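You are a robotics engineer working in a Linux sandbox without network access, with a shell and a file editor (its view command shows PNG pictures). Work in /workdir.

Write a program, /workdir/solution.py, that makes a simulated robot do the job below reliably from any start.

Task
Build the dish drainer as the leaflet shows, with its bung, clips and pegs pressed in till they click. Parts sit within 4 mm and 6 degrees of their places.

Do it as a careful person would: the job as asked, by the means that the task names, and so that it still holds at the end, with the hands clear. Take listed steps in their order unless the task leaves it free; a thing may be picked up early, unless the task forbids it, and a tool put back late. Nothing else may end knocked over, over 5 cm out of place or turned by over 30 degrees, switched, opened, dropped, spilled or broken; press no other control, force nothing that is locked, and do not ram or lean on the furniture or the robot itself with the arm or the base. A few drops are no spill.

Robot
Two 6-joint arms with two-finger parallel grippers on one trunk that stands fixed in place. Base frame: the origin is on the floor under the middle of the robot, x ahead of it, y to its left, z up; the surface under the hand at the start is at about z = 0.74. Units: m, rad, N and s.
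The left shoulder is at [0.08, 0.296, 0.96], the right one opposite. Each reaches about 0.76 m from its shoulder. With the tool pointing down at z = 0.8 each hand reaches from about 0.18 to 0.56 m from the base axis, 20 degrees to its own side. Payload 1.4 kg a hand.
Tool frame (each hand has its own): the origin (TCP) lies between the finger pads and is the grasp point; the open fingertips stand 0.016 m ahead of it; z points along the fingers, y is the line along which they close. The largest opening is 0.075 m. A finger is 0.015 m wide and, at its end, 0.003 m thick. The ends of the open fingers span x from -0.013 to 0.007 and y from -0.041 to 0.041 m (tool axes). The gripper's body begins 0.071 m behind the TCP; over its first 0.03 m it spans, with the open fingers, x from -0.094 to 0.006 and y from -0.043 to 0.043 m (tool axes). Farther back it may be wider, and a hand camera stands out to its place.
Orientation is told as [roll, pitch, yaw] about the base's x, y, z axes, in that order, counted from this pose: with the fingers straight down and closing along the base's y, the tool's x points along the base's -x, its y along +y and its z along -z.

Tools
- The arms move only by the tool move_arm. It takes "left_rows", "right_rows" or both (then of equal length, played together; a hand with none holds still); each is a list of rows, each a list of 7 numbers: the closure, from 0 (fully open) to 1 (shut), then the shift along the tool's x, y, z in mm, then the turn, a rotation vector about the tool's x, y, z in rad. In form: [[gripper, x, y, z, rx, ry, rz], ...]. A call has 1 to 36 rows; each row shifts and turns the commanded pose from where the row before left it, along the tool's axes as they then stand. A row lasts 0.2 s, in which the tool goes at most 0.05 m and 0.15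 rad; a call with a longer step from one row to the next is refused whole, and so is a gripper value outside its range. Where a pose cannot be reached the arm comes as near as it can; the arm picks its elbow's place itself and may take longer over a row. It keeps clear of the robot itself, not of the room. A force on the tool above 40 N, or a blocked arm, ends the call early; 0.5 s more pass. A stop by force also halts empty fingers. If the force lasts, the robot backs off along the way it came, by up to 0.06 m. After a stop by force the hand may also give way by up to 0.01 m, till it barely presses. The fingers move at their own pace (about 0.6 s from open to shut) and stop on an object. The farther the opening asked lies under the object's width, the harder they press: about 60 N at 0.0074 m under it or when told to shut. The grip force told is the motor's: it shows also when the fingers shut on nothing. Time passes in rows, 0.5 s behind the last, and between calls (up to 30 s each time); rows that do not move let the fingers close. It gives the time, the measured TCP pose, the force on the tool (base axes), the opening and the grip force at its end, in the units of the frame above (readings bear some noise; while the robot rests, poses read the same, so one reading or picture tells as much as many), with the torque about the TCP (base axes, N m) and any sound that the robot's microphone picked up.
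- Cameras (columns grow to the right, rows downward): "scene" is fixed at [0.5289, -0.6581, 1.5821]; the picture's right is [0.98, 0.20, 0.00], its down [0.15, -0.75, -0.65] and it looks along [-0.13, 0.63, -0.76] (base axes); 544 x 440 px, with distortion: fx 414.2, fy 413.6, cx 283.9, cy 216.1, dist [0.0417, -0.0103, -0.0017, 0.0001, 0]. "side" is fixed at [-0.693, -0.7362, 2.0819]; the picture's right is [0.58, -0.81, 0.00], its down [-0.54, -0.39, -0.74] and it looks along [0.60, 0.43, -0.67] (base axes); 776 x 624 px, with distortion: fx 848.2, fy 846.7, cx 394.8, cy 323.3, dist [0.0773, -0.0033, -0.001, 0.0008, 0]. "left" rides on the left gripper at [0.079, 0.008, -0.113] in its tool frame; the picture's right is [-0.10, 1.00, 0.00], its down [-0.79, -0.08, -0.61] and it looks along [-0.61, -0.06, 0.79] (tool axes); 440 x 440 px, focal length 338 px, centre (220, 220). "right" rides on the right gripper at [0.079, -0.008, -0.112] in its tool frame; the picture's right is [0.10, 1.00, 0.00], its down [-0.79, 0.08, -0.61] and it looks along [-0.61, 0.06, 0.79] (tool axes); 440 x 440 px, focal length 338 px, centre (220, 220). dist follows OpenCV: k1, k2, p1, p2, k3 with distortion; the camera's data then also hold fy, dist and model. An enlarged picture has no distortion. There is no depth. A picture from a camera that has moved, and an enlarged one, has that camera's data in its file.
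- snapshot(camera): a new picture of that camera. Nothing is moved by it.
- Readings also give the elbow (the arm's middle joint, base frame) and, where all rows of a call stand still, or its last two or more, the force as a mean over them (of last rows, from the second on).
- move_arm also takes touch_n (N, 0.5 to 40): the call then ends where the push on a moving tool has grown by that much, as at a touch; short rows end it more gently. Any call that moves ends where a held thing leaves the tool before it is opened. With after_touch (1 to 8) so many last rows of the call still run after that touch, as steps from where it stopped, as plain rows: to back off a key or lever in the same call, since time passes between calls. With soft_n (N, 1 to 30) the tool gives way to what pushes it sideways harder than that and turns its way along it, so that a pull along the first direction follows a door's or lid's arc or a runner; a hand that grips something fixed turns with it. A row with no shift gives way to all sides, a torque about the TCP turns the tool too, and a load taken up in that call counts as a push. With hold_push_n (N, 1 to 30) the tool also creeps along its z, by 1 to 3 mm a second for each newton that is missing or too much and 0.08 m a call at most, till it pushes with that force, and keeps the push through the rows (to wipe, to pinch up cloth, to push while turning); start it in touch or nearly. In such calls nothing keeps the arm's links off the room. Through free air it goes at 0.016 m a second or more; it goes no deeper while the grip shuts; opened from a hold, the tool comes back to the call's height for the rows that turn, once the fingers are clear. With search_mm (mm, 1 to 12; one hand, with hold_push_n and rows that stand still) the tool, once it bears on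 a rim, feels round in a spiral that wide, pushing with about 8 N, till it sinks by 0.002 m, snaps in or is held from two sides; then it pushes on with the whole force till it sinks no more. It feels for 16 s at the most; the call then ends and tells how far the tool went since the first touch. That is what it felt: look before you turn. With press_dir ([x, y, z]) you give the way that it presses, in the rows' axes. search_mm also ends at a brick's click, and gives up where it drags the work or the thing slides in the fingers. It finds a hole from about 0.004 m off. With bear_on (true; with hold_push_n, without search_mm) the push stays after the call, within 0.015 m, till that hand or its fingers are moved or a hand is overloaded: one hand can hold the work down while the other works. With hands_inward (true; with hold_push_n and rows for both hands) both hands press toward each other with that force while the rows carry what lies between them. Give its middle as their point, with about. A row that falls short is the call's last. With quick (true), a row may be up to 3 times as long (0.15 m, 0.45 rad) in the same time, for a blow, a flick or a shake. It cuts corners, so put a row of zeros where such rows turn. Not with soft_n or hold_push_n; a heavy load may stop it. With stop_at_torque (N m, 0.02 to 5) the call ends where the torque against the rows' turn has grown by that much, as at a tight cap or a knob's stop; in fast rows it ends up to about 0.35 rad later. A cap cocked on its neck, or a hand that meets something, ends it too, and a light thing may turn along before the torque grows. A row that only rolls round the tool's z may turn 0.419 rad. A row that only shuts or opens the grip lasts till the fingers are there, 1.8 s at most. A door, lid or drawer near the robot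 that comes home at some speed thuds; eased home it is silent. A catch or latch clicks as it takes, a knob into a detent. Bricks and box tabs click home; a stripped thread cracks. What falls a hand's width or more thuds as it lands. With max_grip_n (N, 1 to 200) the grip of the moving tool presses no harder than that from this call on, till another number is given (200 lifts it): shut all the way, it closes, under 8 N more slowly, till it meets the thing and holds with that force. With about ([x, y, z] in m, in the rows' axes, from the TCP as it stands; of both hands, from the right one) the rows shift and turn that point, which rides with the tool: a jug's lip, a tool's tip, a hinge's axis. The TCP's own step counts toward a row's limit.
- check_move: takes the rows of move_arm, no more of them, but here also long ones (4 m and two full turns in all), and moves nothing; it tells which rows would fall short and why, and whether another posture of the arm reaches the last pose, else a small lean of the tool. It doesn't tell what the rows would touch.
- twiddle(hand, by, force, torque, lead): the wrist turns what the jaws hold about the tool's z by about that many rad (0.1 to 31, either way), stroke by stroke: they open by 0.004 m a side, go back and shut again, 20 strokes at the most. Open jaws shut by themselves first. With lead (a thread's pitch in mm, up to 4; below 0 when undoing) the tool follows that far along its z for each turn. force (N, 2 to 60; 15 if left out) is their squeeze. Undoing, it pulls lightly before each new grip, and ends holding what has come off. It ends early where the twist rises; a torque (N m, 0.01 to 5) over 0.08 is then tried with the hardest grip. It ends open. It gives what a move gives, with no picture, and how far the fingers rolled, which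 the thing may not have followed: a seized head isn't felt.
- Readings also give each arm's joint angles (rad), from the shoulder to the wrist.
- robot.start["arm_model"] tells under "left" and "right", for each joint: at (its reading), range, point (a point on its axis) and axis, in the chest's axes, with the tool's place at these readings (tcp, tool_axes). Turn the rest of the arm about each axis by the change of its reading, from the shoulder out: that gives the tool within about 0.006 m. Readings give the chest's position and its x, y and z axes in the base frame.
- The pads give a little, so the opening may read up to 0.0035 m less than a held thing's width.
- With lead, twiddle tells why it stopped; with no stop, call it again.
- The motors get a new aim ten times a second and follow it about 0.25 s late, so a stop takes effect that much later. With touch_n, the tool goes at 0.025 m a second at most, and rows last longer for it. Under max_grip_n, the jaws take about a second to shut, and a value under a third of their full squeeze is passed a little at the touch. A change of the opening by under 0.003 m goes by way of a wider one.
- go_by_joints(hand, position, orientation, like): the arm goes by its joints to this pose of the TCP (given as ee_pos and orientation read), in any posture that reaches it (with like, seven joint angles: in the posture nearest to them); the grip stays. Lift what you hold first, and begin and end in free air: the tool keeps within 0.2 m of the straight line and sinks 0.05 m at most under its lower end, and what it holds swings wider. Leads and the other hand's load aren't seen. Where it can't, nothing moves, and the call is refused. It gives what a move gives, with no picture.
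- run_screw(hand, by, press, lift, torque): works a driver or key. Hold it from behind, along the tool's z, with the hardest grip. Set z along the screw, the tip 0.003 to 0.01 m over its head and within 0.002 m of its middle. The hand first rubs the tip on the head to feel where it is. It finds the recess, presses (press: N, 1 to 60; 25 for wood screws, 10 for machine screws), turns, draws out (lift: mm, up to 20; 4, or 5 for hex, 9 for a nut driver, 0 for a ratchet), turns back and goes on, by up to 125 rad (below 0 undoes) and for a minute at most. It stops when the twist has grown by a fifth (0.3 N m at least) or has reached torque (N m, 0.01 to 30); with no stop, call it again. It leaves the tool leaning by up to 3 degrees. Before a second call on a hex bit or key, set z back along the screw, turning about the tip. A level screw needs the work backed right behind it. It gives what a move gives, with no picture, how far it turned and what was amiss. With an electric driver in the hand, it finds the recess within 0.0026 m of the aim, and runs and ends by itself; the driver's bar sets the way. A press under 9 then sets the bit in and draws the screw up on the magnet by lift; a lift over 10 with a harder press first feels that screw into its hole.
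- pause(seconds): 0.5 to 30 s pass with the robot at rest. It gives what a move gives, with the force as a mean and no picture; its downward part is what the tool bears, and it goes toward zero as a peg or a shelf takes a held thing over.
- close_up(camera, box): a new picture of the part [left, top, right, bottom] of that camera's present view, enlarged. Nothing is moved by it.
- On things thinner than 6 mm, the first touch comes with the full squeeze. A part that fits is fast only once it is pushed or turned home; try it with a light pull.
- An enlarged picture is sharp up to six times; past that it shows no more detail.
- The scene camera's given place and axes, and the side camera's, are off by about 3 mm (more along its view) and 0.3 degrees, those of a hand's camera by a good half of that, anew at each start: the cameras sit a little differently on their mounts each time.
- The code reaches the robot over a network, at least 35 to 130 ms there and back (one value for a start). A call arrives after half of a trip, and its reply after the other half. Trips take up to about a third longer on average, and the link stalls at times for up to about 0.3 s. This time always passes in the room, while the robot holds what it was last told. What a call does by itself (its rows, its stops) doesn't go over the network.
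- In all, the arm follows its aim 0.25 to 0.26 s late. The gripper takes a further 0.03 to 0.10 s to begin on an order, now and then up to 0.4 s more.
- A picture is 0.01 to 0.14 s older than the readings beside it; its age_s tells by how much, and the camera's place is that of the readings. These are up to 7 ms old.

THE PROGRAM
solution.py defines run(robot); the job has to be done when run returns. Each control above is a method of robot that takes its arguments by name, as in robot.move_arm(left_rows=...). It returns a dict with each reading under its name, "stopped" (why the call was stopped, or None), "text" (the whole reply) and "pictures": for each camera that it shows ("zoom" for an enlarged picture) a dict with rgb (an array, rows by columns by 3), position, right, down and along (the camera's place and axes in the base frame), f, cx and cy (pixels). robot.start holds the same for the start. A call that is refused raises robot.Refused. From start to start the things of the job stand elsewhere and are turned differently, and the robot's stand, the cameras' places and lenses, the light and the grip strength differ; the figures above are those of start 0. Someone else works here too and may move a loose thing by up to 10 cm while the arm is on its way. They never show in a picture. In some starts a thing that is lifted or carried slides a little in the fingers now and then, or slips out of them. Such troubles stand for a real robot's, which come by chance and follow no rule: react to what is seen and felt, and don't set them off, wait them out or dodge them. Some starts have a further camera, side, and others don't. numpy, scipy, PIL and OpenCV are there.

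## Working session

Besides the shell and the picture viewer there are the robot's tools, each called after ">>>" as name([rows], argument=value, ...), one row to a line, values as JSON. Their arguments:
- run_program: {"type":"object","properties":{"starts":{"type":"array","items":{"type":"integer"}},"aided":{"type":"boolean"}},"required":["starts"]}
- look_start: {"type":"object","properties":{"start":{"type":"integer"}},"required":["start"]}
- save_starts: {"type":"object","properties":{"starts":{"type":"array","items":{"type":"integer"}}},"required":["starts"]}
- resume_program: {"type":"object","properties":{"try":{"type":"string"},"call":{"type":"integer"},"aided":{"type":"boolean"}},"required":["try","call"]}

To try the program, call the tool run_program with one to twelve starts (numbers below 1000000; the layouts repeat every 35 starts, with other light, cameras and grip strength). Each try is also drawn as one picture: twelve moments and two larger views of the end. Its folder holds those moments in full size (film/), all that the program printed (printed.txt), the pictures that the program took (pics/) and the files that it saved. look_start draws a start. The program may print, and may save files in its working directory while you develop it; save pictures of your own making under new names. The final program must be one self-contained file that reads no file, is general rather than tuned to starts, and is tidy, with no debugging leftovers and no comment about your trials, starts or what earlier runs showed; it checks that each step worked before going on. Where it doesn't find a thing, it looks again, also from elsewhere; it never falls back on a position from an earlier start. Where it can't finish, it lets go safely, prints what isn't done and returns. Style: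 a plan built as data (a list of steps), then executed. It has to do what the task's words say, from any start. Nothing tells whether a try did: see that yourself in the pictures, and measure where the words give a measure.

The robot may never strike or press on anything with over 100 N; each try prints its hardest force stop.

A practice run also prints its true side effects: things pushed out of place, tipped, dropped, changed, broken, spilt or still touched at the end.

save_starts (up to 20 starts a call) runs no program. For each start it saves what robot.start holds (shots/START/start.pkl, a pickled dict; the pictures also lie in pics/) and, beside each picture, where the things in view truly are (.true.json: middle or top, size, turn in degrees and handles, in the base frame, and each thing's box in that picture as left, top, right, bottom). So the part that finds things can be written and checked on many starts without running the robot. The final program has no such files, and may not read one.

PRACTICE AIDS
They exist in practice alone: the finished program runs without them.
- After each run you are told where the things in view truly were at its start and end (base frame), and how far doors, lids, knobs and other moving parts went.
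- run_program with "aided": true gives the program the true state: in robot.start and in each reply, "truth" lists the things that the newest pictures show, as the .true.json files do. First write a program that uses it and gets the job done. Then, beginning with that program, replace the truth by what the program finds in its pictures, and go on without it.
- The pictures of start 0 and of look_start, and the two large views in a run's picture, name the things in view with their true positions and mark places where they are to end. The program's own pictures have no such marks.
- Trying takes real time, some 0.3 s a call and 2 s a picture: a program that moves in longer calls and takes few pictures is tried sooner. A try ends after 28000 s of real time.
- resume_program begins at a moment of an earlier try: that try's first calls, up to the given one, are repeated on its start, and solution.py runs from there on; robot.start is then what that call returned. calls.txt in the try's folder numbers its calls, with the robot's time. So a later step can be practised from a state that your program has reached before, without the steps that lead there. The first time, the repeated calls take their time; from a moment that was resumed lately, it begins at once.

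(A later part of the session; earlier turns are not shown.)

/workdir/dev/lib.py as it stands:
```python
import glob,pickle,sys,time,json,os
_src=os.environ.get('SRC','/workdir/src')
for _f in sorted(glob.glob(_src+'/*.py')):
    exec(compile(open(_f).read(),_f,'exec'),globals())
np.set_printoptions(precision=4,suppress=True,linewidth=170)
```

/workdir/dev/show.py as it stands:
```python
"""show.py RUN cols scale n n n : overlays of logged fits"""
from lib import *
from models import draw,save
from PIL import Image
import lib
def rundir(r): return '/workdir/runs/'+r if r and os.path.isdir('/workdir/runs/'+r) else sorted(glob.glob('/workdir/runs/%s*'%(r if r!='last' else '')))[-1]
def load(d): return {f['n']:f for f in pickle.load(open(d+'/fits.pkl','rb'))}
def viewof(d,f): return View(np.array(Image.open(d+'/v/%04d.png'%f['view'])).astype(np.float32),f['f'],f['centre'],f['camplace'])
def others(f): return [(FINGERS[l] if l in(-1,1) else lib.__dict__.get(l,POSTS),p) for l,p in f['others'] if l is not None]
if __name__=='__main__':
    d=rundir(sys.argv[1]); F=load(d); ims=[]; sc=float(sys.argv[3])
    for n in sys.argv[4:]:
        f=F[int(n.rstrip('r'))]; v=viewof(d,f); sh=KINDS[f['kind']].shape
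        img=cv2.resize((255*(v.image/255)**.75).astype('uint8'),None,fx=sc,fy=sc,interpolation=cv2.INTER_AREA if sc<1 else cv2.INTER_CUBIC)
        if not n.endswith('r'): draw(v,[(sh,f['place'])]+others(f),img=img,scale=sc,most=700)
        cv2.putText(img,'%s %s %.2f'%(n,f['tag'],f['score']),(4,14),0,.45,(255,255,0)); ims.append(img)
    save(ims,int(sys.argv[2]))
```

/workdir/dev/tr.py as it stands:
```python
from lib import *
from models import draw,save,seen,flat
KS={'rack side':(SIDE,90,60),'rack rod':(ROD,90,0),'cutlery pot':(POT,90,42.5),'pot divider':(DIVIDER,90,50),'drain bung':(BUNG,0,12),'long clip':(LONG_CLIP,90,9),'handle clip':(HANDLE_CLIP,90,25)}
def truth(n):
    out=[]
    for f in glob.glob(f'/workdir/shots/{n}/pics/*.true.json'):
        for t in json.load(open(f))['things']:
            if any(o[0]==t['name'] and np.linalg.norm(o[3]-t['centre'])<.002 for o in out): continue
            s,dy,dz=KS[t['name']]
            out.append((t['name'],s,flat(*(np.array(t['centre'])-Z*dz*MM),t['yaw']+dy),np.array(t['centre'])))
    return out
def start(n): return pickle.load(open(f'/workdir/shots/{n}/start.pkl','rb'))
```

```bash
cd /workdir; cat dev/t_find.py dev/off.py | head -80; cat src/b_geom.py src/d_vision.py
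```

```text
from tr import *
def sought(v,maps,shape,mat,yaws,z,step,pitch,least,rim,top=4,lo=(.15,-.65),hi=(.85,.65)):
    lo,hi=np.array(lo),np.array(hi)
    s=Search(v,maps[mat]*2-1,(lo+hi)/2,(hi-lo)/2,z+shape.middle[2],step)
    sp=s.spots(pitch,least)
    f=s.best(shape,[flat(x,y,z,a) for x,y in sp for a in yaws],pitch*.6,rim)
    f.sort(key=lambda a:-a[0]); out=[]
    for sc,p in f:
        if all(np.linalg.norm(p[:3,3]-q[:3,3])>.03 or abs(rotvec(p[:3,:3].T@q[:3,:3])[2])>.4 for _,q in out): out.append((sc,p))
        if len(out)==top: break
    return out,len(sp)
if __name__=='__main__':
  ims=[];res={}
  for n in map(int,sys.argv[1:]):
    v=View.of(start(n)['pictures']['scene']); maps=colour_maps(v); img=None; res[n]={}
    for name,shape,mat,yaws in (('tray',TRAY,'plastic',range(-30,31,5)),('holder',HOLDER,'wood',range(-30,31,5)),('cradle',CRADLE,'wood',range(-40,41,5)),('leaflet',LEAFLET,'plastic',range(-40,41,5))):
        t=time.time(); c,ns=sought(v,maps,shape,mat,yaws,.74,.005,.15,.008,.015,hi=(.95,.65))
        fs=[Fit(v,seen(v,[(shape,p),(TABLE,pose([0,0,.74]))]),spread(np.array([6,6,3]),np.array([.3,.3,3]))) for sc,p in c]
        k=int(np.argmax([f.score+sc for f,(sc,p) in zip(fs,c)])); P=v.place@fs[k].place; res[n][name]=P
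        print(n,name,ns,' '.join('%.2f/%.2f'%(sc,f.score) for f,(sc,p) in zip(fs,c)),P[:3,3].round(3),round(heading(P)/DEG),'%.1fs'%(time.time()-t))
        img=draw(v,[(shape,fs[k].place)],img=img)
    s=Search(v,maps['table'],(.55,0),np.array([.5,.9]),.74,.005)
    ys=np.flatnonzero((s.flat>.6).sum(1)>25)*.005-.9; xs=np.flatnonzero((s.flat>.6).sum(0)>40)*.005+.05
    print('   table',xs[[0,-1]],ys[[0,-1]])
    ims.append(img[40:400,60:500])
  save(ims,4); pickle.dump(res,open('fix.pkl','wb'))
"""offline cells from saved starts: fixtures from the start pictures, parts from the truth"""
from devrun import *
from tr import truth,start
M={'rack side':'side','rack rod':'rod','cutlery pot':'pot','pot divider':'divider','drain bung':'bung','long clip':'long clip','handle clip':'handle clip'}
class Fake(Spy):
    class Refused(Exception): pass
    def __init__(s,n): s.start=start(n)
    def snapshot(s,camera): return dict(text='',pictures={camera:s.start['pictures'][camera]})
    def close_up(s,camera,box): return dict(text='',pictures={'zoom':s.start['pictures'][camera]})
if __name__=='__main__':
  os.makedirs('/tmp/w/v',exist_ok=True); os.chdir('/tmp/w')
  for n in map(int,sys.argv[1:]):
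    STATE['log']=open('/dev/null','w'); r=STATE['robot']=Fake(n); cell=STATE['cell']=Cell(r)
    Cell.GOOD_ENDS=0.1
    for c in cell.cameras: cell.find(c,[KINDS[k] for k in ("tray","leaflet","holder","cradle")],zones(cell,np.array([.5,.05,.74]),np.array([.8,1.4])))
    T=truth(n); sides=sorted([t for t in T if t[0]=='rack side'],key=lambda t:t[3][1])
    cell.holder.reset(cell.table,inverse(cell.table.place)@shifted(sides[0][2],-Z*8*MM),spread(1,1)); cell.holder.known=True
    def put_(k,p):
        t=cell.missing(KINDS[k])[0]; t.reset(cell.table,inverse(cell.table.place)@p,spread(1,1)); t.known=True
    for t in T:
        p=t[2]
        if t[0]=='cutlery pot': p=shifted(p,Z*.0005)
        put_(M[t[0]],p)
    for k,f,l in stocked(cell):
        if k=='peg': put_(k,f.place@l)
    rods=[t for t in cell.stock['rod'] if t.known and abs(t.place[2,3]-.761)<.001]
    if cell.cradle.known:
        L=inverse(cell.cradle.place)@rods[1].place; x=L[0,3]/MM; 
        p=rods[1].place@at_mm(-np.sign(L[0,0])*round(x/40)*40,0,-21); cell.cradle.reset(cell.table,inverse(cell.table.place)@p,spread(1,1))
    os.makedirs('/workdir/runs/000_off%02d'%n,exist_ok=True); P(open('/workdir/runs/000_off%02d/ck0000.pkl'%n,'wb')).dump((cell,0))
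    print(n,cell.tray.place[:2,3].round(3),'%.0f'%(heading(cell.tray.place)/DEG),cell.extent.ravel().round(2),[tag(t) for g in cell.stock.values() for t in g if not t.known],flush=True)

# ---------------------------------------------------------------- shapes

COLOURS = {
    "table": (105, 128, 98), "plastic": (190, 180, 168), "hole": (75, 70, 65), "brown": (112, 88, 68),
    "wood": (165, 120, 75), "black": (42, 39, 38), "steel": (125, 120, 114), "blue": (25, 75, 135),
    "robot": (38, 35, 33), "paper": (200, 192, 182),
}


def boxed(points, low, high):
    """The indices of the points that lie in a box."""
    x, y, z = points.T
    return np.flatnonzero((x > low[0]) & (x < high[0]) & (y > low[1]) & (y < high[1]) & (z > low[2]) & (z < high[2]))


class Solid:
    """A convex piece, from its corners in mm."""

    def __init__(self, corners, colour):
        self.corners = np.array(corners, float) * MM
        self.material, self.colour = colour, np.array(COLOURS[colour], float)
        hull = ConvexHull(self.corners)
        self.triangles = hull.simplices
        self.planes = hull.equations[np.unique(hull.equations.round(5) + 0.0, axis=0, return_index=True)[1]]
        self.low, self.high = self.corners.min(0), self.corners.max(0)
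        normals = hull.equations[:, :3]
        self.edges = [(np.delete(hull.simplices[i], k), normals[i], normals[j])
                      for i, row in enumerate(hull.neighbors) for k, j in enumerate(row)
                      if i < j and normals[i] @ normals[j] < 0.9999]


class Shape:
    """A rigid thing made of convex pieces."""

    def __init__(self, solids, grain=3):
        self.solids, self.grain = solids, grain * MM
        self.corners = np.vstack([s.corners for s in solids])
        firsts = np.cumsum([0] + [len(s.corners) for s in solids])
        self.ends = np.array([e[0] + first for s, first in zip(solids, firsts) for e in s.edges])
        self.faces = np.array([e[1:] for s in solids for e in s.edges])
        self.sharp = (self.faces[:, 0] * self.faces[:, 1]).sum(1) < 0.8
        self.low, self.high = self.corners.min(0), self.corners.max(0)
        self.middle = (self.low + self.high) / 2
        self.frame = np.array(list(itertools.product(*zip(self.low, self.high))))

    @cached_property
    def skin(self):
        """Points all over its faces, about a grain apart."""
        step = self.grain
        points = []
        for a, b, c in np.vstack([s.corners[s.triangles] for s in self.solids]):
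            a, b, c = np.roll([a, b, c], -np.linalg.norm([b - c, c - a, a - b], axis=1).argmin(), 0)
            down, over = (np.linspace(0, 1, int(np.linalg.norm(v) / step * 1.5) + 2) for v in (b - a, c - b))
            points.append((a + down[:, None, None] * (b - a + over[:, None] * (c - b))).reshape(-1, 3))
        points = np.vstack([self.corners] + points)
        cells = np.floor((points - self.low) / step).astype(int) @ [1, 1 << 12, 1 << 24]
        return points[np.unique(cells, return_index=True)[1]]

    def distance(self, points, within):
        """How far points (in its own axes) are from it, a little underrated and capped."""
        out = np.full(len(points), within)
        near = boxed(points, self.low - within, self.high + within)
        for s in self.solids if len(near) else ():
            inside = near[boxed(points[near], s.low - within, s.high + within)]
            gaps = (s.planes[:, :3] @ points[inside].T + s.planes[:, 3:]).max(0)
            out[inside] = np.minimum(out[inside], gaps)
        return out


def box(xs, ys, zs, colour):
    return Solid(list(itertools.product(xs, ys, zs)), colour)


def about(middle, size):
    return middle - size / 2, middle + size / 2


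def turned(profile, colour, centre=(0, 0, 0), axis=Z, sides=24):
    """A convex body of revolution from (place along the axis, diameter) pairs."""
    u = unit(np.cross(axis, X if abs(axis[0]) < 0.9 else Y))
    angles = np.arange(sides)[:, None] * 2 * np.pi / sides
    ring = np.cos(angles) * u + np.sin(angles) * np.cross(axis, u)
    return Solid(np.vstack([centre + axis * h + (ring * d / 2 if d else 0) for h, d in profile]), colour)


def bar(a, b, radius, colour):
    """A blunt rod round the stretch from a to b."""
    length = np.linalg.norm(b - a)
    profile = [(-radius, radius), (-radius / 2, 2 * radius), (length + radius / 2, 2 * radius), (length + radius, radius)]
    return turned(profile, colour, a, unit(b - a), sides=8)


def walls(middle, inner, thick, zs, colour):
    """Four walls round a rectangular opening."""
    (x0, x1), (y0, y1) = about(middle[0], inner[0]), about(middle[1], inner[1])
    return [box((x0 - thick, x1 + thick), ys, zs, colour) for ys in ((y0 - thick, y0), (y1, y1 + thick))] + \
           [box(xs, (y0, y1), zs, colour) for xs in ((x0 - thick, x0), (x1, x1 + thick))]


def socket(x, y, zs, outer, inner, colour):
    return [turned([(zs[0], outer), (zs[1], outer)], colour, (x, y, 0)),
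            turned([(zs[0], 0), (zs[1] + 0.02, inner)], "hole", (x, y, 0))]


# ---------------------------------------------------------------- seeing known shapes in a picture

class View:
    """A picture without distortion, and the pinhole camera that took it."""

    def __init__(self, image, f, centre, place):
        self.image, self.f, self.centre, self.place = image, f, np.array(centre, float), place
        self.size = np.array(image.shape[1::-1])

    @classmethod
    def of(cls, picture):
        image, f, centre = picture["rgb"].astype(np.float32), picture["f"], (picture["cx"], picture["cy"])
        if "dist" in picture:
            lens = np.array([[f, 0, centre[0] - 0.5], [0, picture.get("fy", f), centre[1] - 0.5], [0, 0, 1]])
            plain = lens.copy()
            plain[1, 1] = f
            image = cv2.undistort(image, lens, np.array(picture["dist"], float), None, plain)
        axes = rot(rotvec(np.c_[picture["right"], picture["down"], picture["along"]]))
        return cls(image, f, centre, pose(picture["position"], axes))

    def shrunk(self, times):
        if times == 1:
            return self
        width, height = self.size // times
        image = cv2.resize(self.image[:height * times, :width * times], (width, height), interpolation=cv2.INTER_AREA)
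        return View(image, self.f / times, self.centre / times, self.place)

    def project(self, points):
        """Pixels of points given in the camera's axes."""
        return points[..., :2] / np.maximum(points[..., 2:], 1e-3) * self.f + self.centre

    def rays(self, pixels):
        return np.c_[(pixels - self.centre) / self.f, np.ones(len(pixels))]

    def holds(self, pixels, margin=0):
        return ((pixels > margin) & (pixels < self.size - margin)).all(-1)

    def cast(self, scene, pixels):
        """What pixels would show of a scene of (shape, pose in the camera's axes): index, depth and normal, colour."""
        rays = self.rays(pixels)
        index, depth = np.full(len(rays), -1), np.full(len(rays), 9.0)
        normal, colour = np.zeros((len(rays), 3)), np.full((len(rays), 3), 80.0)

        def covered(corners, among):
            if corners[:, 2].min() < 0.005:
                return among[:len(among) * (corners[:, 2].max() > 0)]
            spots, mine = self.project(corners), pixels[among]
            return among[((mine >= spots.min(0) - 0.01) & (mine <= spots.max(0) + 0.01)).all(1)]

        for number, (shape, place) in enumerate(scene):
            near = covered(apply(place, shape.frame), np.arange(len(rays)))
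            for solid in shape.solids if len(near) else ():
                mine = covered(apply(place, solid.corners), near)
                if not len(mine):
                    continue
                normals = solid.planes[:, :3] @ place[:3, :3].T
                slope = rays[mine] @ normals.T
                meet = (normals @ place[:3, 3] - solid.planes[:, 3]) / np.where(slope == 0, 1e-12, slope)
                entries = np.where(slope < 0, meet, -np.inf)
                enter, leave = entries.max(1), np.where(slope >= 0, meet, np.inf).min(1)
                hit = (enter < leave) & (enter > 0) & (enter < depth[mine])
                mine = mine[hit]
                index[mine], depth[mine], colour[mine] = number, enter[hit], solid.colour
                normal[mine] = normals[entries[hit].argmax(1)]
        return index, depth, normal, colour

    def sample(self, pixels):
        spots = (pixels - 0.5).astype(np.float32)
        return cv2.remap(self.image, spots[..., 0], spots[..., 1], cv2.INTER_LINEAR, borderMode=cv2.BORDER_REPLICATE)


class Outline:
    """Points along the visible edges of a scene's first shape, and the contrast to be expected across each."""

    def __init__(self, view, scene, most=500):
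        shape, place = scene[0]
        corners = apply(place, shape.corners)
        a, b = corners[shape.ends[:, 0]], corners[shape.ends[:, 1]]
        facing = (shape.faces @ place[:3, :3].T * a[:, None]).sum(2) < 0
        drawn = np.flatnonzero(((facing[:, 0] != facing[:, 1]) | (facing.all(1) & shape.sharp))
                               & (np.minimum(a[:, 2], b[:, 2]) > 0.02))
        lengths = np.linalg.norm(view.project(a[drawn]) - view.project(b[drawn]), axis=1)
        marks = np.r_[0, np.cumsum(lengths)]
        along = np.interp(np.arange(0.5, marks[-1], max(1.5, marks[-1] / 30000)), marks, np.arange(len(marks)))
        edge, share = drawn[along.astype(int)], (along % 1)[:, None]
        points = a[edge] + share * (b - a)[edge]
        keep = np.flatnonzero(view.holds(view.project(points), 3))
        keep = keep[::max(1, len(keep) // (2 * most))]
        edge, share, points = edge[keep], share[keep], points[keep]
        pixels = view.project(points)
        across = unit(view.project(points + 1e-4 * unit(b - a)[edge]) - pixels)[:, ::-1] * [1, -1]

        probes = pixels + np.array([0, -1.2, 1.2, -4, 4])[:, None, None] * across
        index, depth, normal, colour = (v.reshape(5, len(pixels), *v.shape[1:])
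                                        for v in view.cast(scene, probes.reshape(-1, 2)))
        nearer = points[:, 2] - depth
        hidden = (nearer[0] > 0.6 * MM) | ((index[1:] != 0) & (nearer[1:] > 4 * MM)).any(0)
        off_plane = ((view.rays(probes[1]) * depth[1, :, None] - view.rays(probes[2]) * depth[2, :, None])
                     * normal[1]).sum(1)
        alike = (colour[1] == colour[2]).all(1)
        smooth = alike & ((normal[1] * normal[2]).sum(1) > 0.8) & (abs(off_plane) < 1.5 * MM)
        shade = 0.62 + 0.38 * np.clip(normal @ view.place[2, :3], -0.3, 1)
        shade *= np.where(nearer < -3 * MM, 0.88, 1)
        lit = colour * shade[..., None]
        contrast = np.linalg.norm(lit[2] - lit[1], axis=1) / (np.linalg.norm(lit[2] + lit[1], axis=1) / 2 + 40)
        shiny = (colour[1:3] == COLOURS["steel"]).all(2).any(0) & (colour[1:3].min((0, 2)) > 50)
        tint = unit(lit[2]) - unit(lit[1])
        tinted = shiny & (np.linalg.norm(tint, axis=1) > 0.08)
        contrast[shiny] = np.maximum(contrast[shiny], 0.3)
        keep = np.flatnonzero(~hidden & ~smooth & (contrast > 0.03))
        keep = keep[np.linspace(0, len(keep) - 1, min(len(keep), most)).astype(int)]

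        self.view, self.count = view, len(keep)
        self.edge, self.share, self.points = edge[keep], share[keep], points[keep]
        self.pixels, self.across = pixels[keep], across[keep]
        self.change = np.where(tinted[:, None], 2 * unit(tint), unit(lit[2] - lit[1]))[keep]
        self.doubt = np.where(shiny, 0.3, np.where(alike | (contrast < 0.2), 0.5, 0.12))[keep]
        self.weight = np.clip(contrast[keep] / 0.4, 0.25, 1) * np.where(alike[keep], 0.6, 1)
        self.own = apply(inverse(place), self.points)
        z = self.points[:, 2:]
        self.pull = np.c_[self.across, -(self.across * self.points[:, :2] / z).sum(1)] * view.f / z @ place[:3, :3]
        self.jacobian = np.c_[self.pull, np.cross(self.own, self.pull)]
        length = np.argmax(shape.high - shape.low)
        beyond = self.own[:, length] > shape.middle[length]
        self.end_weights = self.weight * abs(unit(self.pull)[:, length]) * np.array([beyond, ~beyond])
        outward = (index[1] == 0) * 1.0 - (index[2] == 0)
        self.swell = (outward * np.where(shiny, 0.5 * MM, 0.2 * MM))[keep] * view.f / z[:, 0]

    def search(self, reach):
        """Look across each point for edges: their strength (0 to 1) and exact offset, for each pixel of offset."""
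        offsets = np.arange(-reach - 2, reach + 3)
        line = self.pixels[:, None] + offsets[:, None] * self.across[:, None]
        beside = self.across[:, None, ::-1] * [1, -1]
        profile = sum(self.view.sample(line + k * beside) for k in (-1.5, 0, 1.5)) / 3
        slope = (profile[:, 2:] - profile[:, :-2]) / 2
        doubt = self.doubt[:, None]
        steep = np.maximum((slope * self.change[:, None]).sum(2), 0) * (1 - doubt)
        steep += np.linalg.norm(slope, axis=2) * doubt
        before, here, after = steep[:, :-2], steep[:, 1:-1], steep[:, 2:]
        peak = (here > before) & (here >= after) & self.view.holds(line[:, 2:-2], 2)
        sharp = np.maximum(here - 1.0, 0) / (np.linalg.norm(profile[:, 2:-2], axis=2) + 50)
        self.strength = np.where(peak, sharp ** 2 / (sharp ** 2 + 0.025 ** 2) * (0.7 + 0.3 * np.tanh(sharp * 6)), 0)
        self.offset = offsets[2:-2] + np.where(peak, (after - before) / np.maximum(4 * here - 2 * (before + after), 1e-6), 0)
        self.reach = reach

    def support(self, blur):
        """For each point and pixel of offset, how well an edge nearby would agree."""
        steps = np.arange(-self.reach, self.reach + 1)
        out = np.zeros_like(self.strength)
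        for k in range(-int(2.5 * blur), int(2.5 * blur) + 1):
            gap = np.roll(self.offset, k, 1) - steps
            out = np.maximum(out, np.roll(self.strength, k, 1) * np.exp(-0.5 * (gap / blur) ** 2))
        ends = self.end_weights.sum(0)
        weight = self.weight + ends * np.clip(0.25 * self.weight.sum() / (ends.sum() + 1e-6) - 1, 0, 4)
        return np.pad(out * weight[:, None] / weight.sum(), ((0, 0), (1, 1)))

    def match(self, moved, blur):
        """Each point's best edge near where it has moved: its offset, and its weight from 0 to 1."""
        agree = self.strength * np.exp(-0.5 * ((self.offset - moved[:, None]) / blur) ** 2)
        best = np.arange(self.count), agree.argmax(1)
        return self.offset[best], agree[best]


class Fit:
    """Where a scene's first shape is in a picture, starting from its expected pose and that pose's covariance.

    `score` tells how much of its outline lies on edges, and `ends` the same for the worse of its two ends.
    """

    REACH = 12

    def __init__(self, view, scene, covariance):
        self.shape, self.expected = scene[0]
        self.place, self.others = self.expected, scene[1:]
        self.prior = np.linalg.inv(covariance + spread(0.05, 0.03))
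        self.random = np.random.default_rng(0)
        self.score, self.ends, self.count, self.surprise = 0.0, 0.0, 0, 0.0
        edges = self._outline(view)
        if edges is None:
            return
        blur = np.sqrt(np.percentile((edges.jacobian @ covariance * edges.jacobian).sum(1), 80))
        extent = np.ptp(edges.pixels, axis=0).max()
        times = 1
        while 2.5 * blur > self.REACH * times and extent > 50 * times and times < 8:
            times *= 2
        reach = int(np.clip(3 * blur / times, 6, 2 * self.REACH))
        open_range = covariance + spread(0.05, 0.03)
        while times >= 1:
            small = view.shrunk(times)
            for coarse in (True, True, False)[0 if reach > 8 else 1:]:
                edges = self._outline(small, 250 if coarse else 500)
                if edges is None:
                    break
                edges.search(reach if coarse else 4)
                self._settle(edges, self._explore(edges, open_range) if coarse else np.zeros(6))
            else:
                loose = edges.jacobian.T @ edges.jacobian / edges.count / 1.5 ** 2
                open_range, reach = np.linalg.inv(self.prior + loose), 8
            times //= 2
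        if edges is None:
            self.score, self.count = 0.0, 0
        off = difference(self.expected, self.place)
        self.surprise = np.sqrt(off @ self.prior @ off)

    def _outline(self, view, most=120):
        edges = Outline(view, [(self.shape, self.place)] + self.others, most)
        return edges if edges.count >= 15 else None

    def _explore(self, edges, covariance):
        """Cross-entropy search for the twist that puts most edge points on edges."""
        off = difference(self.expected, self.place)
        mean, best = np.zeros(6), np.zeros(6)
        covariance = covariance * 1.5
        rows = np.arange(edges.count) * (2 * edges.reach + 3) + edges.reach + 1
        for blur, draws in ((2.5, 1500), (2.0, 700), (1.5, 400), (1.2, 400), (1.0, 300)):
            twists = mean + self.random.standard_normal((draws, 6)) @ np.linalg.cholesky(covariance).T
            twists[0], twists[1] = best, 0
            moved = np.clip(np.rint(twists @ edges.jacobian.T), -edges.reach - 1, edges.reach + 1).astype(int)
            score = edges.support(blur).ravel()[rows + moved].sum(1)
            score -= 0.004 * ((twists + off) @ self.prior * (twists + off)).sum(1)
            elite = twists[np.argsort(-score)[:25]]
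            best, mean = elite[0], elite[:8].mean(0)
            covariance = np.cov(elite.T) + 0.08 * covariance
        return best

    def _settle(self, edges, twist):
        """Weighted least squares. Neighbouring points err together, and the whole silhouette may seem to swell or shrink."""
        off = difference(self.expected, self.place)
        model_error = 0.3 * MM * edges.view.f / np.median(edges.points[:, 2])
        worth = min(40 / edges.weight.sum(), 0.3) / (0.5 ** 2 + model_error ** 2)
        swell = 0.0
        for blur in (2.0, 1.5, 1.2, 1.0, 1.0, 1.0):
            offset, agree = edges.match(edges.jacobian @ twist + swell * edges.swell, blur)
            weights = agree * edges.weight * worth
            absorbed = weights * edges.swell / (weights @ edges.swell ** 2 + 1)
            weighted = (edges.jacobian.T - np.outer(absorbed @ edges.jacobian, edges.swell)) * weights
            self.information = weighted @ edges.jacobian
            twist = np.linalg.solve(self.information + self.prior, weighted @ offset - self.prior @ off)
            swell = np.clip(absorbed @ (offset - edges.jacobian @ twist), -1.5, 1.5)
        self.gradient = weighted @ (offset - edges.jacobian @ twist)
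        self.place = nudged(self.place, twist)
        self.score, self.count = agree @ edges.weight / edges.weight.sum(), edges.count
        amounts = edges.end_weights.sum(1)
        shown = amounts > max(0.15 * amounts.max(), 1)
        self.ends = min((edges.end_weights @ agree)[shown] / amounts[shown]) * (0.2 + 0.4 * shown.sum()) if shown.any() else 0.3
```

```bash
cd /workdir/dev; python show.py 034_start14 4 0.6 5 6 7 8 13 14 20 24; cp ../pics/m.png ../pics/m2.png; ls ../runs/034_start14/pics | head -30 | tr '\n' ' '; head -12 ../runs/034_start14/calls.txt | tr '\n' ';'
```

```text
000_left.json 000_left.png 000_right.json 000_right.png 000_scene.json 000_scene.png 000_side.json 000_side.png 004_zoom.json 004_zoom.png 005_zoom.json 005_zoom.png 006_zoom.json 006_zoom.png 007_zoom.json 007_zoom.png 009_zoom.json 009_zoom.png 010_zoom.json 010_zoom.png 011_zoom.json 011_zoom.png 012_zoom.json 012_zoom.png 013_zoom.json 013_zoom.png 014_zoom.json 014_zoom.png 016_zoom.json 016_zoom.png 1 3.1 s move_arm;2 8.0 s move_arm;3 8.1 s close_up;4 8.5 s close_up;5 11.4 s close_up;6 13.1 s close_up;7 14.2 s close_up;8 14.9 s close_up;9 15.7 s close_up;10 16.6 s close_up;11 18.0 s close_up;12 18.8 s close_up;
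```

View /workdir/pics/m.png

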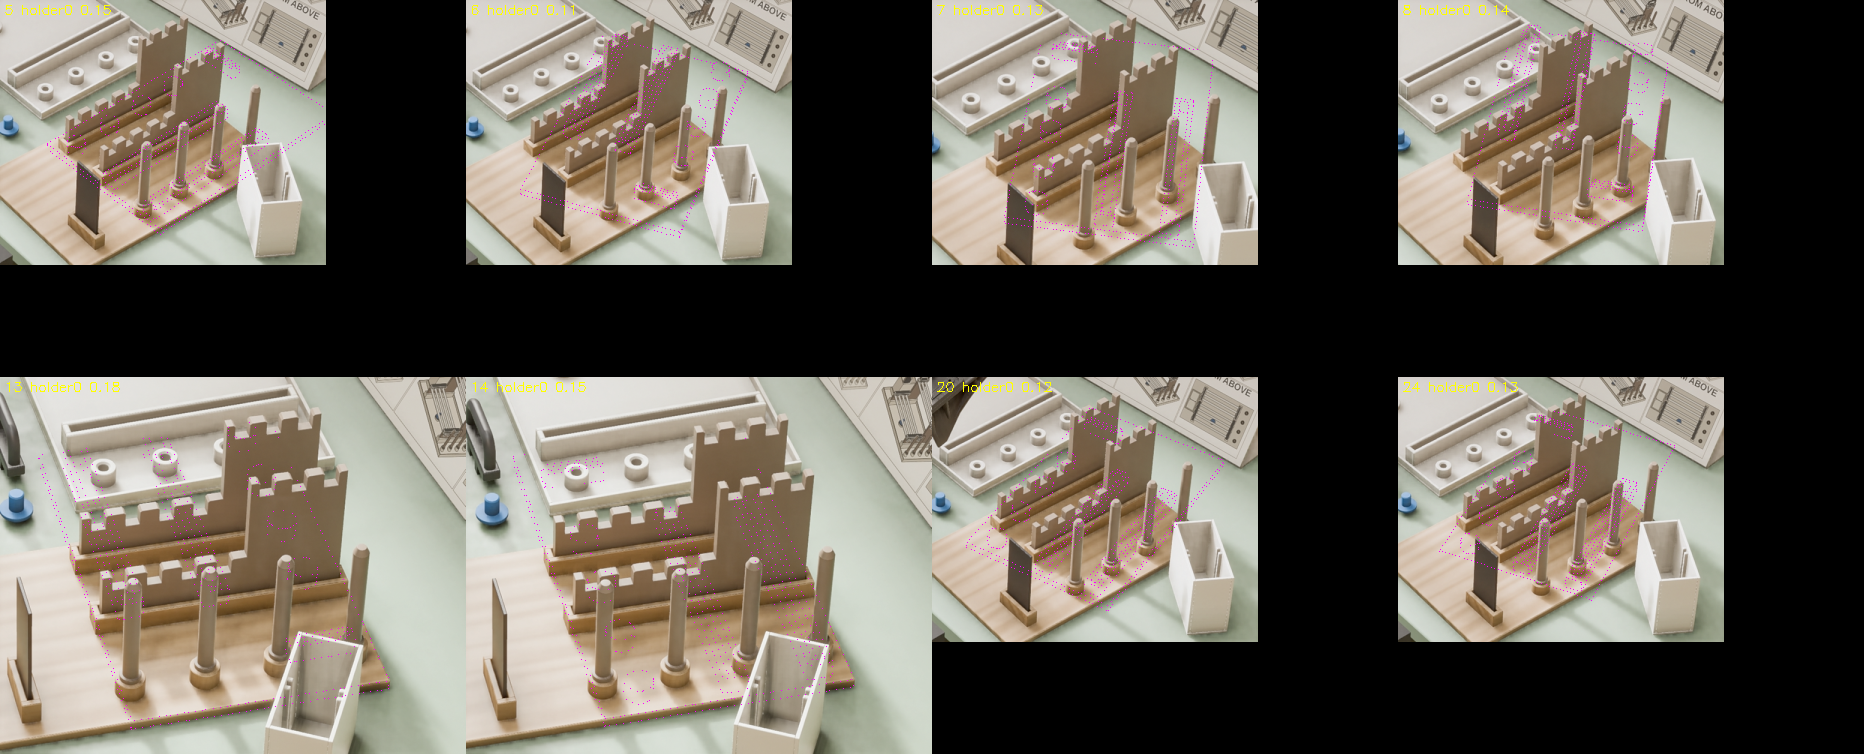

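```bash
cd /workdir; cat src/e_belief.py | sed -n 1,110p; cat src/k_plan.py; cat dev/ed.py; sed -n 60,70p src/c_parts.py; sed -n 1,24p src/c_qkinds.py
```

```text
# ---------------------------------------------------------------- what is believed to be where

class Belief:
    """One Kalman filter over all that is known only roughly: cameras, arms and things."""

    SIZE = 260

    def __init__(self):
        self.covariance = np.zeros((self.SIZE, self.SIZE))
        self.members, self.used = [], 0

    def enrol(self, member, size):
        self.members.append(member)
        self.used += size
        return slice(self.used - size, self.used)

    def doubt(self, frame, seen_from):
        """A frame's pose in another's axes, and its covariance."""
        relative, slope = self._relate(frame, seen_from)
        return relative, slope @ self.covariance @ slope.T

    def learn(self, frame, seen_from, measured, information, gradient=np.zeros(6)):
        """Take in a measurement of one frame's pose in another's axes."""
        relative, slope = self._relate(frame, seen_from)
        off = difference(relative, measured)
        curved = np.linalg.norm(off[3:]) * np.diag([0.2, 0.2, 0.2, 1, 1, 1]) * 0.05
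        soften = np.linalg.inv(np.eye(6) + information @ curved ** 2)
        pull, information = soften @ (information @ off + gradient), soften @ information
        shared = self.covariance @ slope.T
        gain = shared @ np.linalg.inv(np.eye(6) + information @ slope @ shared)
        self.covariance -= gain @ information @ shared.T
        self.covariance = (self.covariance + self.covariance.T) / 2
        step = gain @ pull
        for member in self.members:
            member.correct(step[member.span])

    @staticmethod
    def _relate(frame, seen_from):
        relative = inverse(seen_from.place) @ frame.place
        return relative, frame.slope() - carry_twist(inverse(relative)) @ seen_from.slope()


class Frame:
    """An uncertain pose that rides on a parent frame, or on none."""

    def __init__(self, belief, parent=None, local=np.eye(4), covariance=np.zeros((6, 6))):
        self.belief, self.span = belief, belief.enrol(self, 6)
        self.reset(parent, local, covariance)

    @property
    def place(self):
        return self.local if self.parent is None else self.parent.place @ self.local

    def slope(self):
        """How its twist depends on the filter's state."""
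        out = np.zeros((6, Belief.SIZE))
        out[:, self.span] = np.eye(6)
        return out if self.parent is None else out + carry_twist(inverse(self.local)) @ self.parent.slope()

    def correct(self, step):
        self.local = nudged(self.local, step)

    def reset(self, parent, local, covariance):
        self.parent, self.local = parent, local
        self.belief.covariance[self.span] = self.belief.covariance[:, self.span] = 0
        self.loosen(covariance)

    def loosen(self, covariance):
        self.belief.covariance[self.span, self.span] += covariance

    def rename(self, turn):
        """Give it other axes."""
        self.local, slope, covariance = self.local @ turn, carry_twist(inverse(turn)), self.belief.covariance
        covariance[self.span] = slope @ covariance[self.span]
        covariance[:, self.span] = covariance[:, self.span] @ slope.T

    def hand_to(self, parent):
        """Let it ride on another frame from now on."""
        self.local, slope = self.belief._relate(self, parent)
        self.parent, covariance = parent, self.belief.covariance
        shared = slope @ covariance
        covariance[self.span], covariance[:, self.span] = shared, shared.T
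        covariance[self.span, self.span] = shared @ slope.T


class Hand:
    """Where a gripper truly is, given its motors' angles: each joint is offset, sags, and has play."""

    WANDER = np.array([0.16, 0.14, 0.14, 0.2, 0.2, 0.25]) * DEG
    OFFSET = np.array([1, 1.5, 1.5, 3, 2, 2]) * DEG
    SAG = np.array([0, 0.03, 0.05, 0.4, 0.4, 0]) * DEG
    SLACK = np.array([0, 0, 0, 0.15, 0.15, 0]) * DEG

    def __init__(self, belief, kinematics, q):
        self.belief, self.kinematics, self.span = belief, kinematics, belief.enrol(self, 24)
        self.foot = Frame(belief, None, pose(kinematics.base))
        self.errors = np.r_[np.zeros(12), self.SAG, self.SLACK]
        self.q = q
        self.forget(1)
        self.moved(q)

    def forget(self, share):
        """Doubt what has been learnt, by a share of the doubt that there was at first."""
        doubts = np.r_[self.WANDER, self.OFFSET, self.SAG * 0.6 + 0.04 * DEG, self.SLACK * 0.7]
        self.belief.covariance[self.span, self.span] += np.diag((share * doubts) ** 2)
        self.foot.loosen(spread(8 * share, 0.6 * share))

    def _causes(self, q):
        torque = self.kinematics.gravity(q)

# ---------------------------------------------------------------- the plan

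@dataclass(eq=False)
class Step:
    part: str
    seat: np.ndarray  # where the part belongs, in the axes of what carries it
    hosts: tuple = ()  # the steps whose parts carry it; without any, the tray does
    clicks: bool = False
    thing: Thing = None
    stand: Frame = None  # the table or a fixture, for a part that is only set down
    sunk: float = None  # how deep it sits there, if not as deep as in its own seat

    @property
    def on_table(self):
        return self.stand is not None and not isinstance(self.stand, Thing)

    @property
    def depth(self):
        return 0.0 if self.on_table else self.sunk or KINDS[self.part].sunk

    def carriers(self, cell):
        return [self.stand] if self.stand else [step.thing for step in self.hosts] or [cell.tray]

    def plumb(self, cell):
        """The seat's pose with each part under it exactly in its own seat."""
        return (self.hosts[0].plumb(cell) if self.hosts else self.carriers(cell)[0].place) @ self.seat

    def place(self, cell):
        places = [thing.place @ self.seat for thing in self.carriers(cell)]
        if len(places) == 1:
            return places[0]
        along = unit(places[1][:3, 3] - places[0][:3, 3])
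        across = unit(np.cross(along, Z))
        return pose((places[0][:3, 3] + places[1][:3, 3]) / 2, np.c_[across, along, np.cross(across, along)])


def leaflet():
    """The steps in the order that the leaflet shows."""
    sides = tuple(Step("side", at_mm(0, y, FLOOR)) for y in (-SLOT_Y, SLOT_Y))
    pot = Step("pot", at_mm(0, POCKET_Y, FLOOR))
    return [
        Step("bung", at_mm(DRAIN_X, 0, FLOOR), clicks=True),
        *sides[::-1],
        *(Step("rod", at_mm(x, 0, LOW_BED + 5), sides) for x in LOW_NOTCHES),
        *(Step("long clip", at_mm(np.mean(LOW_NOTCHES), 0, LOW_TOP - CLIP_LEG), (side,), clicks=True) for side in sides),
        *(Step("rod", at_mm(x, 0, HIGH_BED + 5), sides) for x in HIGH_NOTCHES),
        *(Step("handle clip", at_mm(np.mean(HIGH_NOTCHES), 0, HIGH_TOP - CLIP_LEG), (side,), clicks=True) for side in sides),
        *(Step("peg", at_mm(x, SOCKET_Y, SOCKET_TOP - PEG_SHANK), clicks=True) for x in SOCKET_XS),
        pot,
        Step("divider", at_mm(0, 0, 3), (pot,)),
    ]
def rep(f,*pairs):
    f='/workdir/'+f; s=open(f).read()
    for a,b in zip(pairs[::2],pairs[1::2]):
        assert s.count(a)==1,(f,s.count(a),a)
        s=s.replace(a,b)
    open(f,'w').write(s)
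def between(f,a,b,new):
    f='/workdir/'+f; s=open(f).read(); i=s.index(a); j=s.index(b,i+1) if b else len(s)
    open(f,'w').write(s[:i]+new+s[j:])
BUNG = Shape([turned([(0, 16), (6.2, 16)], "blue"), turned([(6.2, 26), (9, 26)], "blue"),
              turned([(9, 12), (23, 12), (24, 10)], "blue")])
PEG = Shape([turned([(0, 7.6), (PEG_SHANK, 7.6)], "brown"), turned([(PEG_SHANK, 15.9), (14.5, 15.9)], "brown"),
             turned([(14.5, 11.6), (98.4, 11.6), (103, 7)], "brown")])
POT = Shape([box((-48, 48), (-23, 23), (0, 3), "plastic"), *walls((0, 0), (90.2, 40.2), 2.9, (3, 84.5), "plastic"),
             *(box((a * 2.2, a * 5.9), (b * 16.3, b * 20.1), (3, 80.7), "plastic") for a in (-1, 1) for b in (-1, 1))])
DIVIDER = Shape([box((-1.5, 1.5), (-19.5, 19.5), (0, 100), "black")])


# ---------------------------------------------------------------- the gripper, in tool axes


# ---------------------------------------------------------------- kinds of things and ways to hold them

PAD = at_mm(0, 0, 9)


@dataclass
class Grip:
    place: np.ndarray  # the tool's pose in the part's axes
    width: float
    cost: float
    skew: float = 0.0  # the angle between the pads and the faces that they close on


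def grips(spots, closing, width, tilts, skews=(0,), both_ways=False):
    """Grips from above with the pads at (x, y, z, cost) spots, leaning about the line along which they close."""
    return [Grip(at_mm(x, y, z) @ pose(turn=np.c_[np.cross(way, -Z), way, -Z] @ rot(X * skew * DEG) @ rot(-Y * tilt * DEG))
                 @ inverse(PAD), width * MM, cost + (skew / 20) ** 2, skew * DEG)
            for x, y, z, cost in spots for tilt in tilts for skew in skews for way in (closing, -closing)[:1 + both_ways]]


def turns(axis, step):
    return pose(turn=rot(np.arange(0, 360, step)[:, None] * DEG * axis))
```

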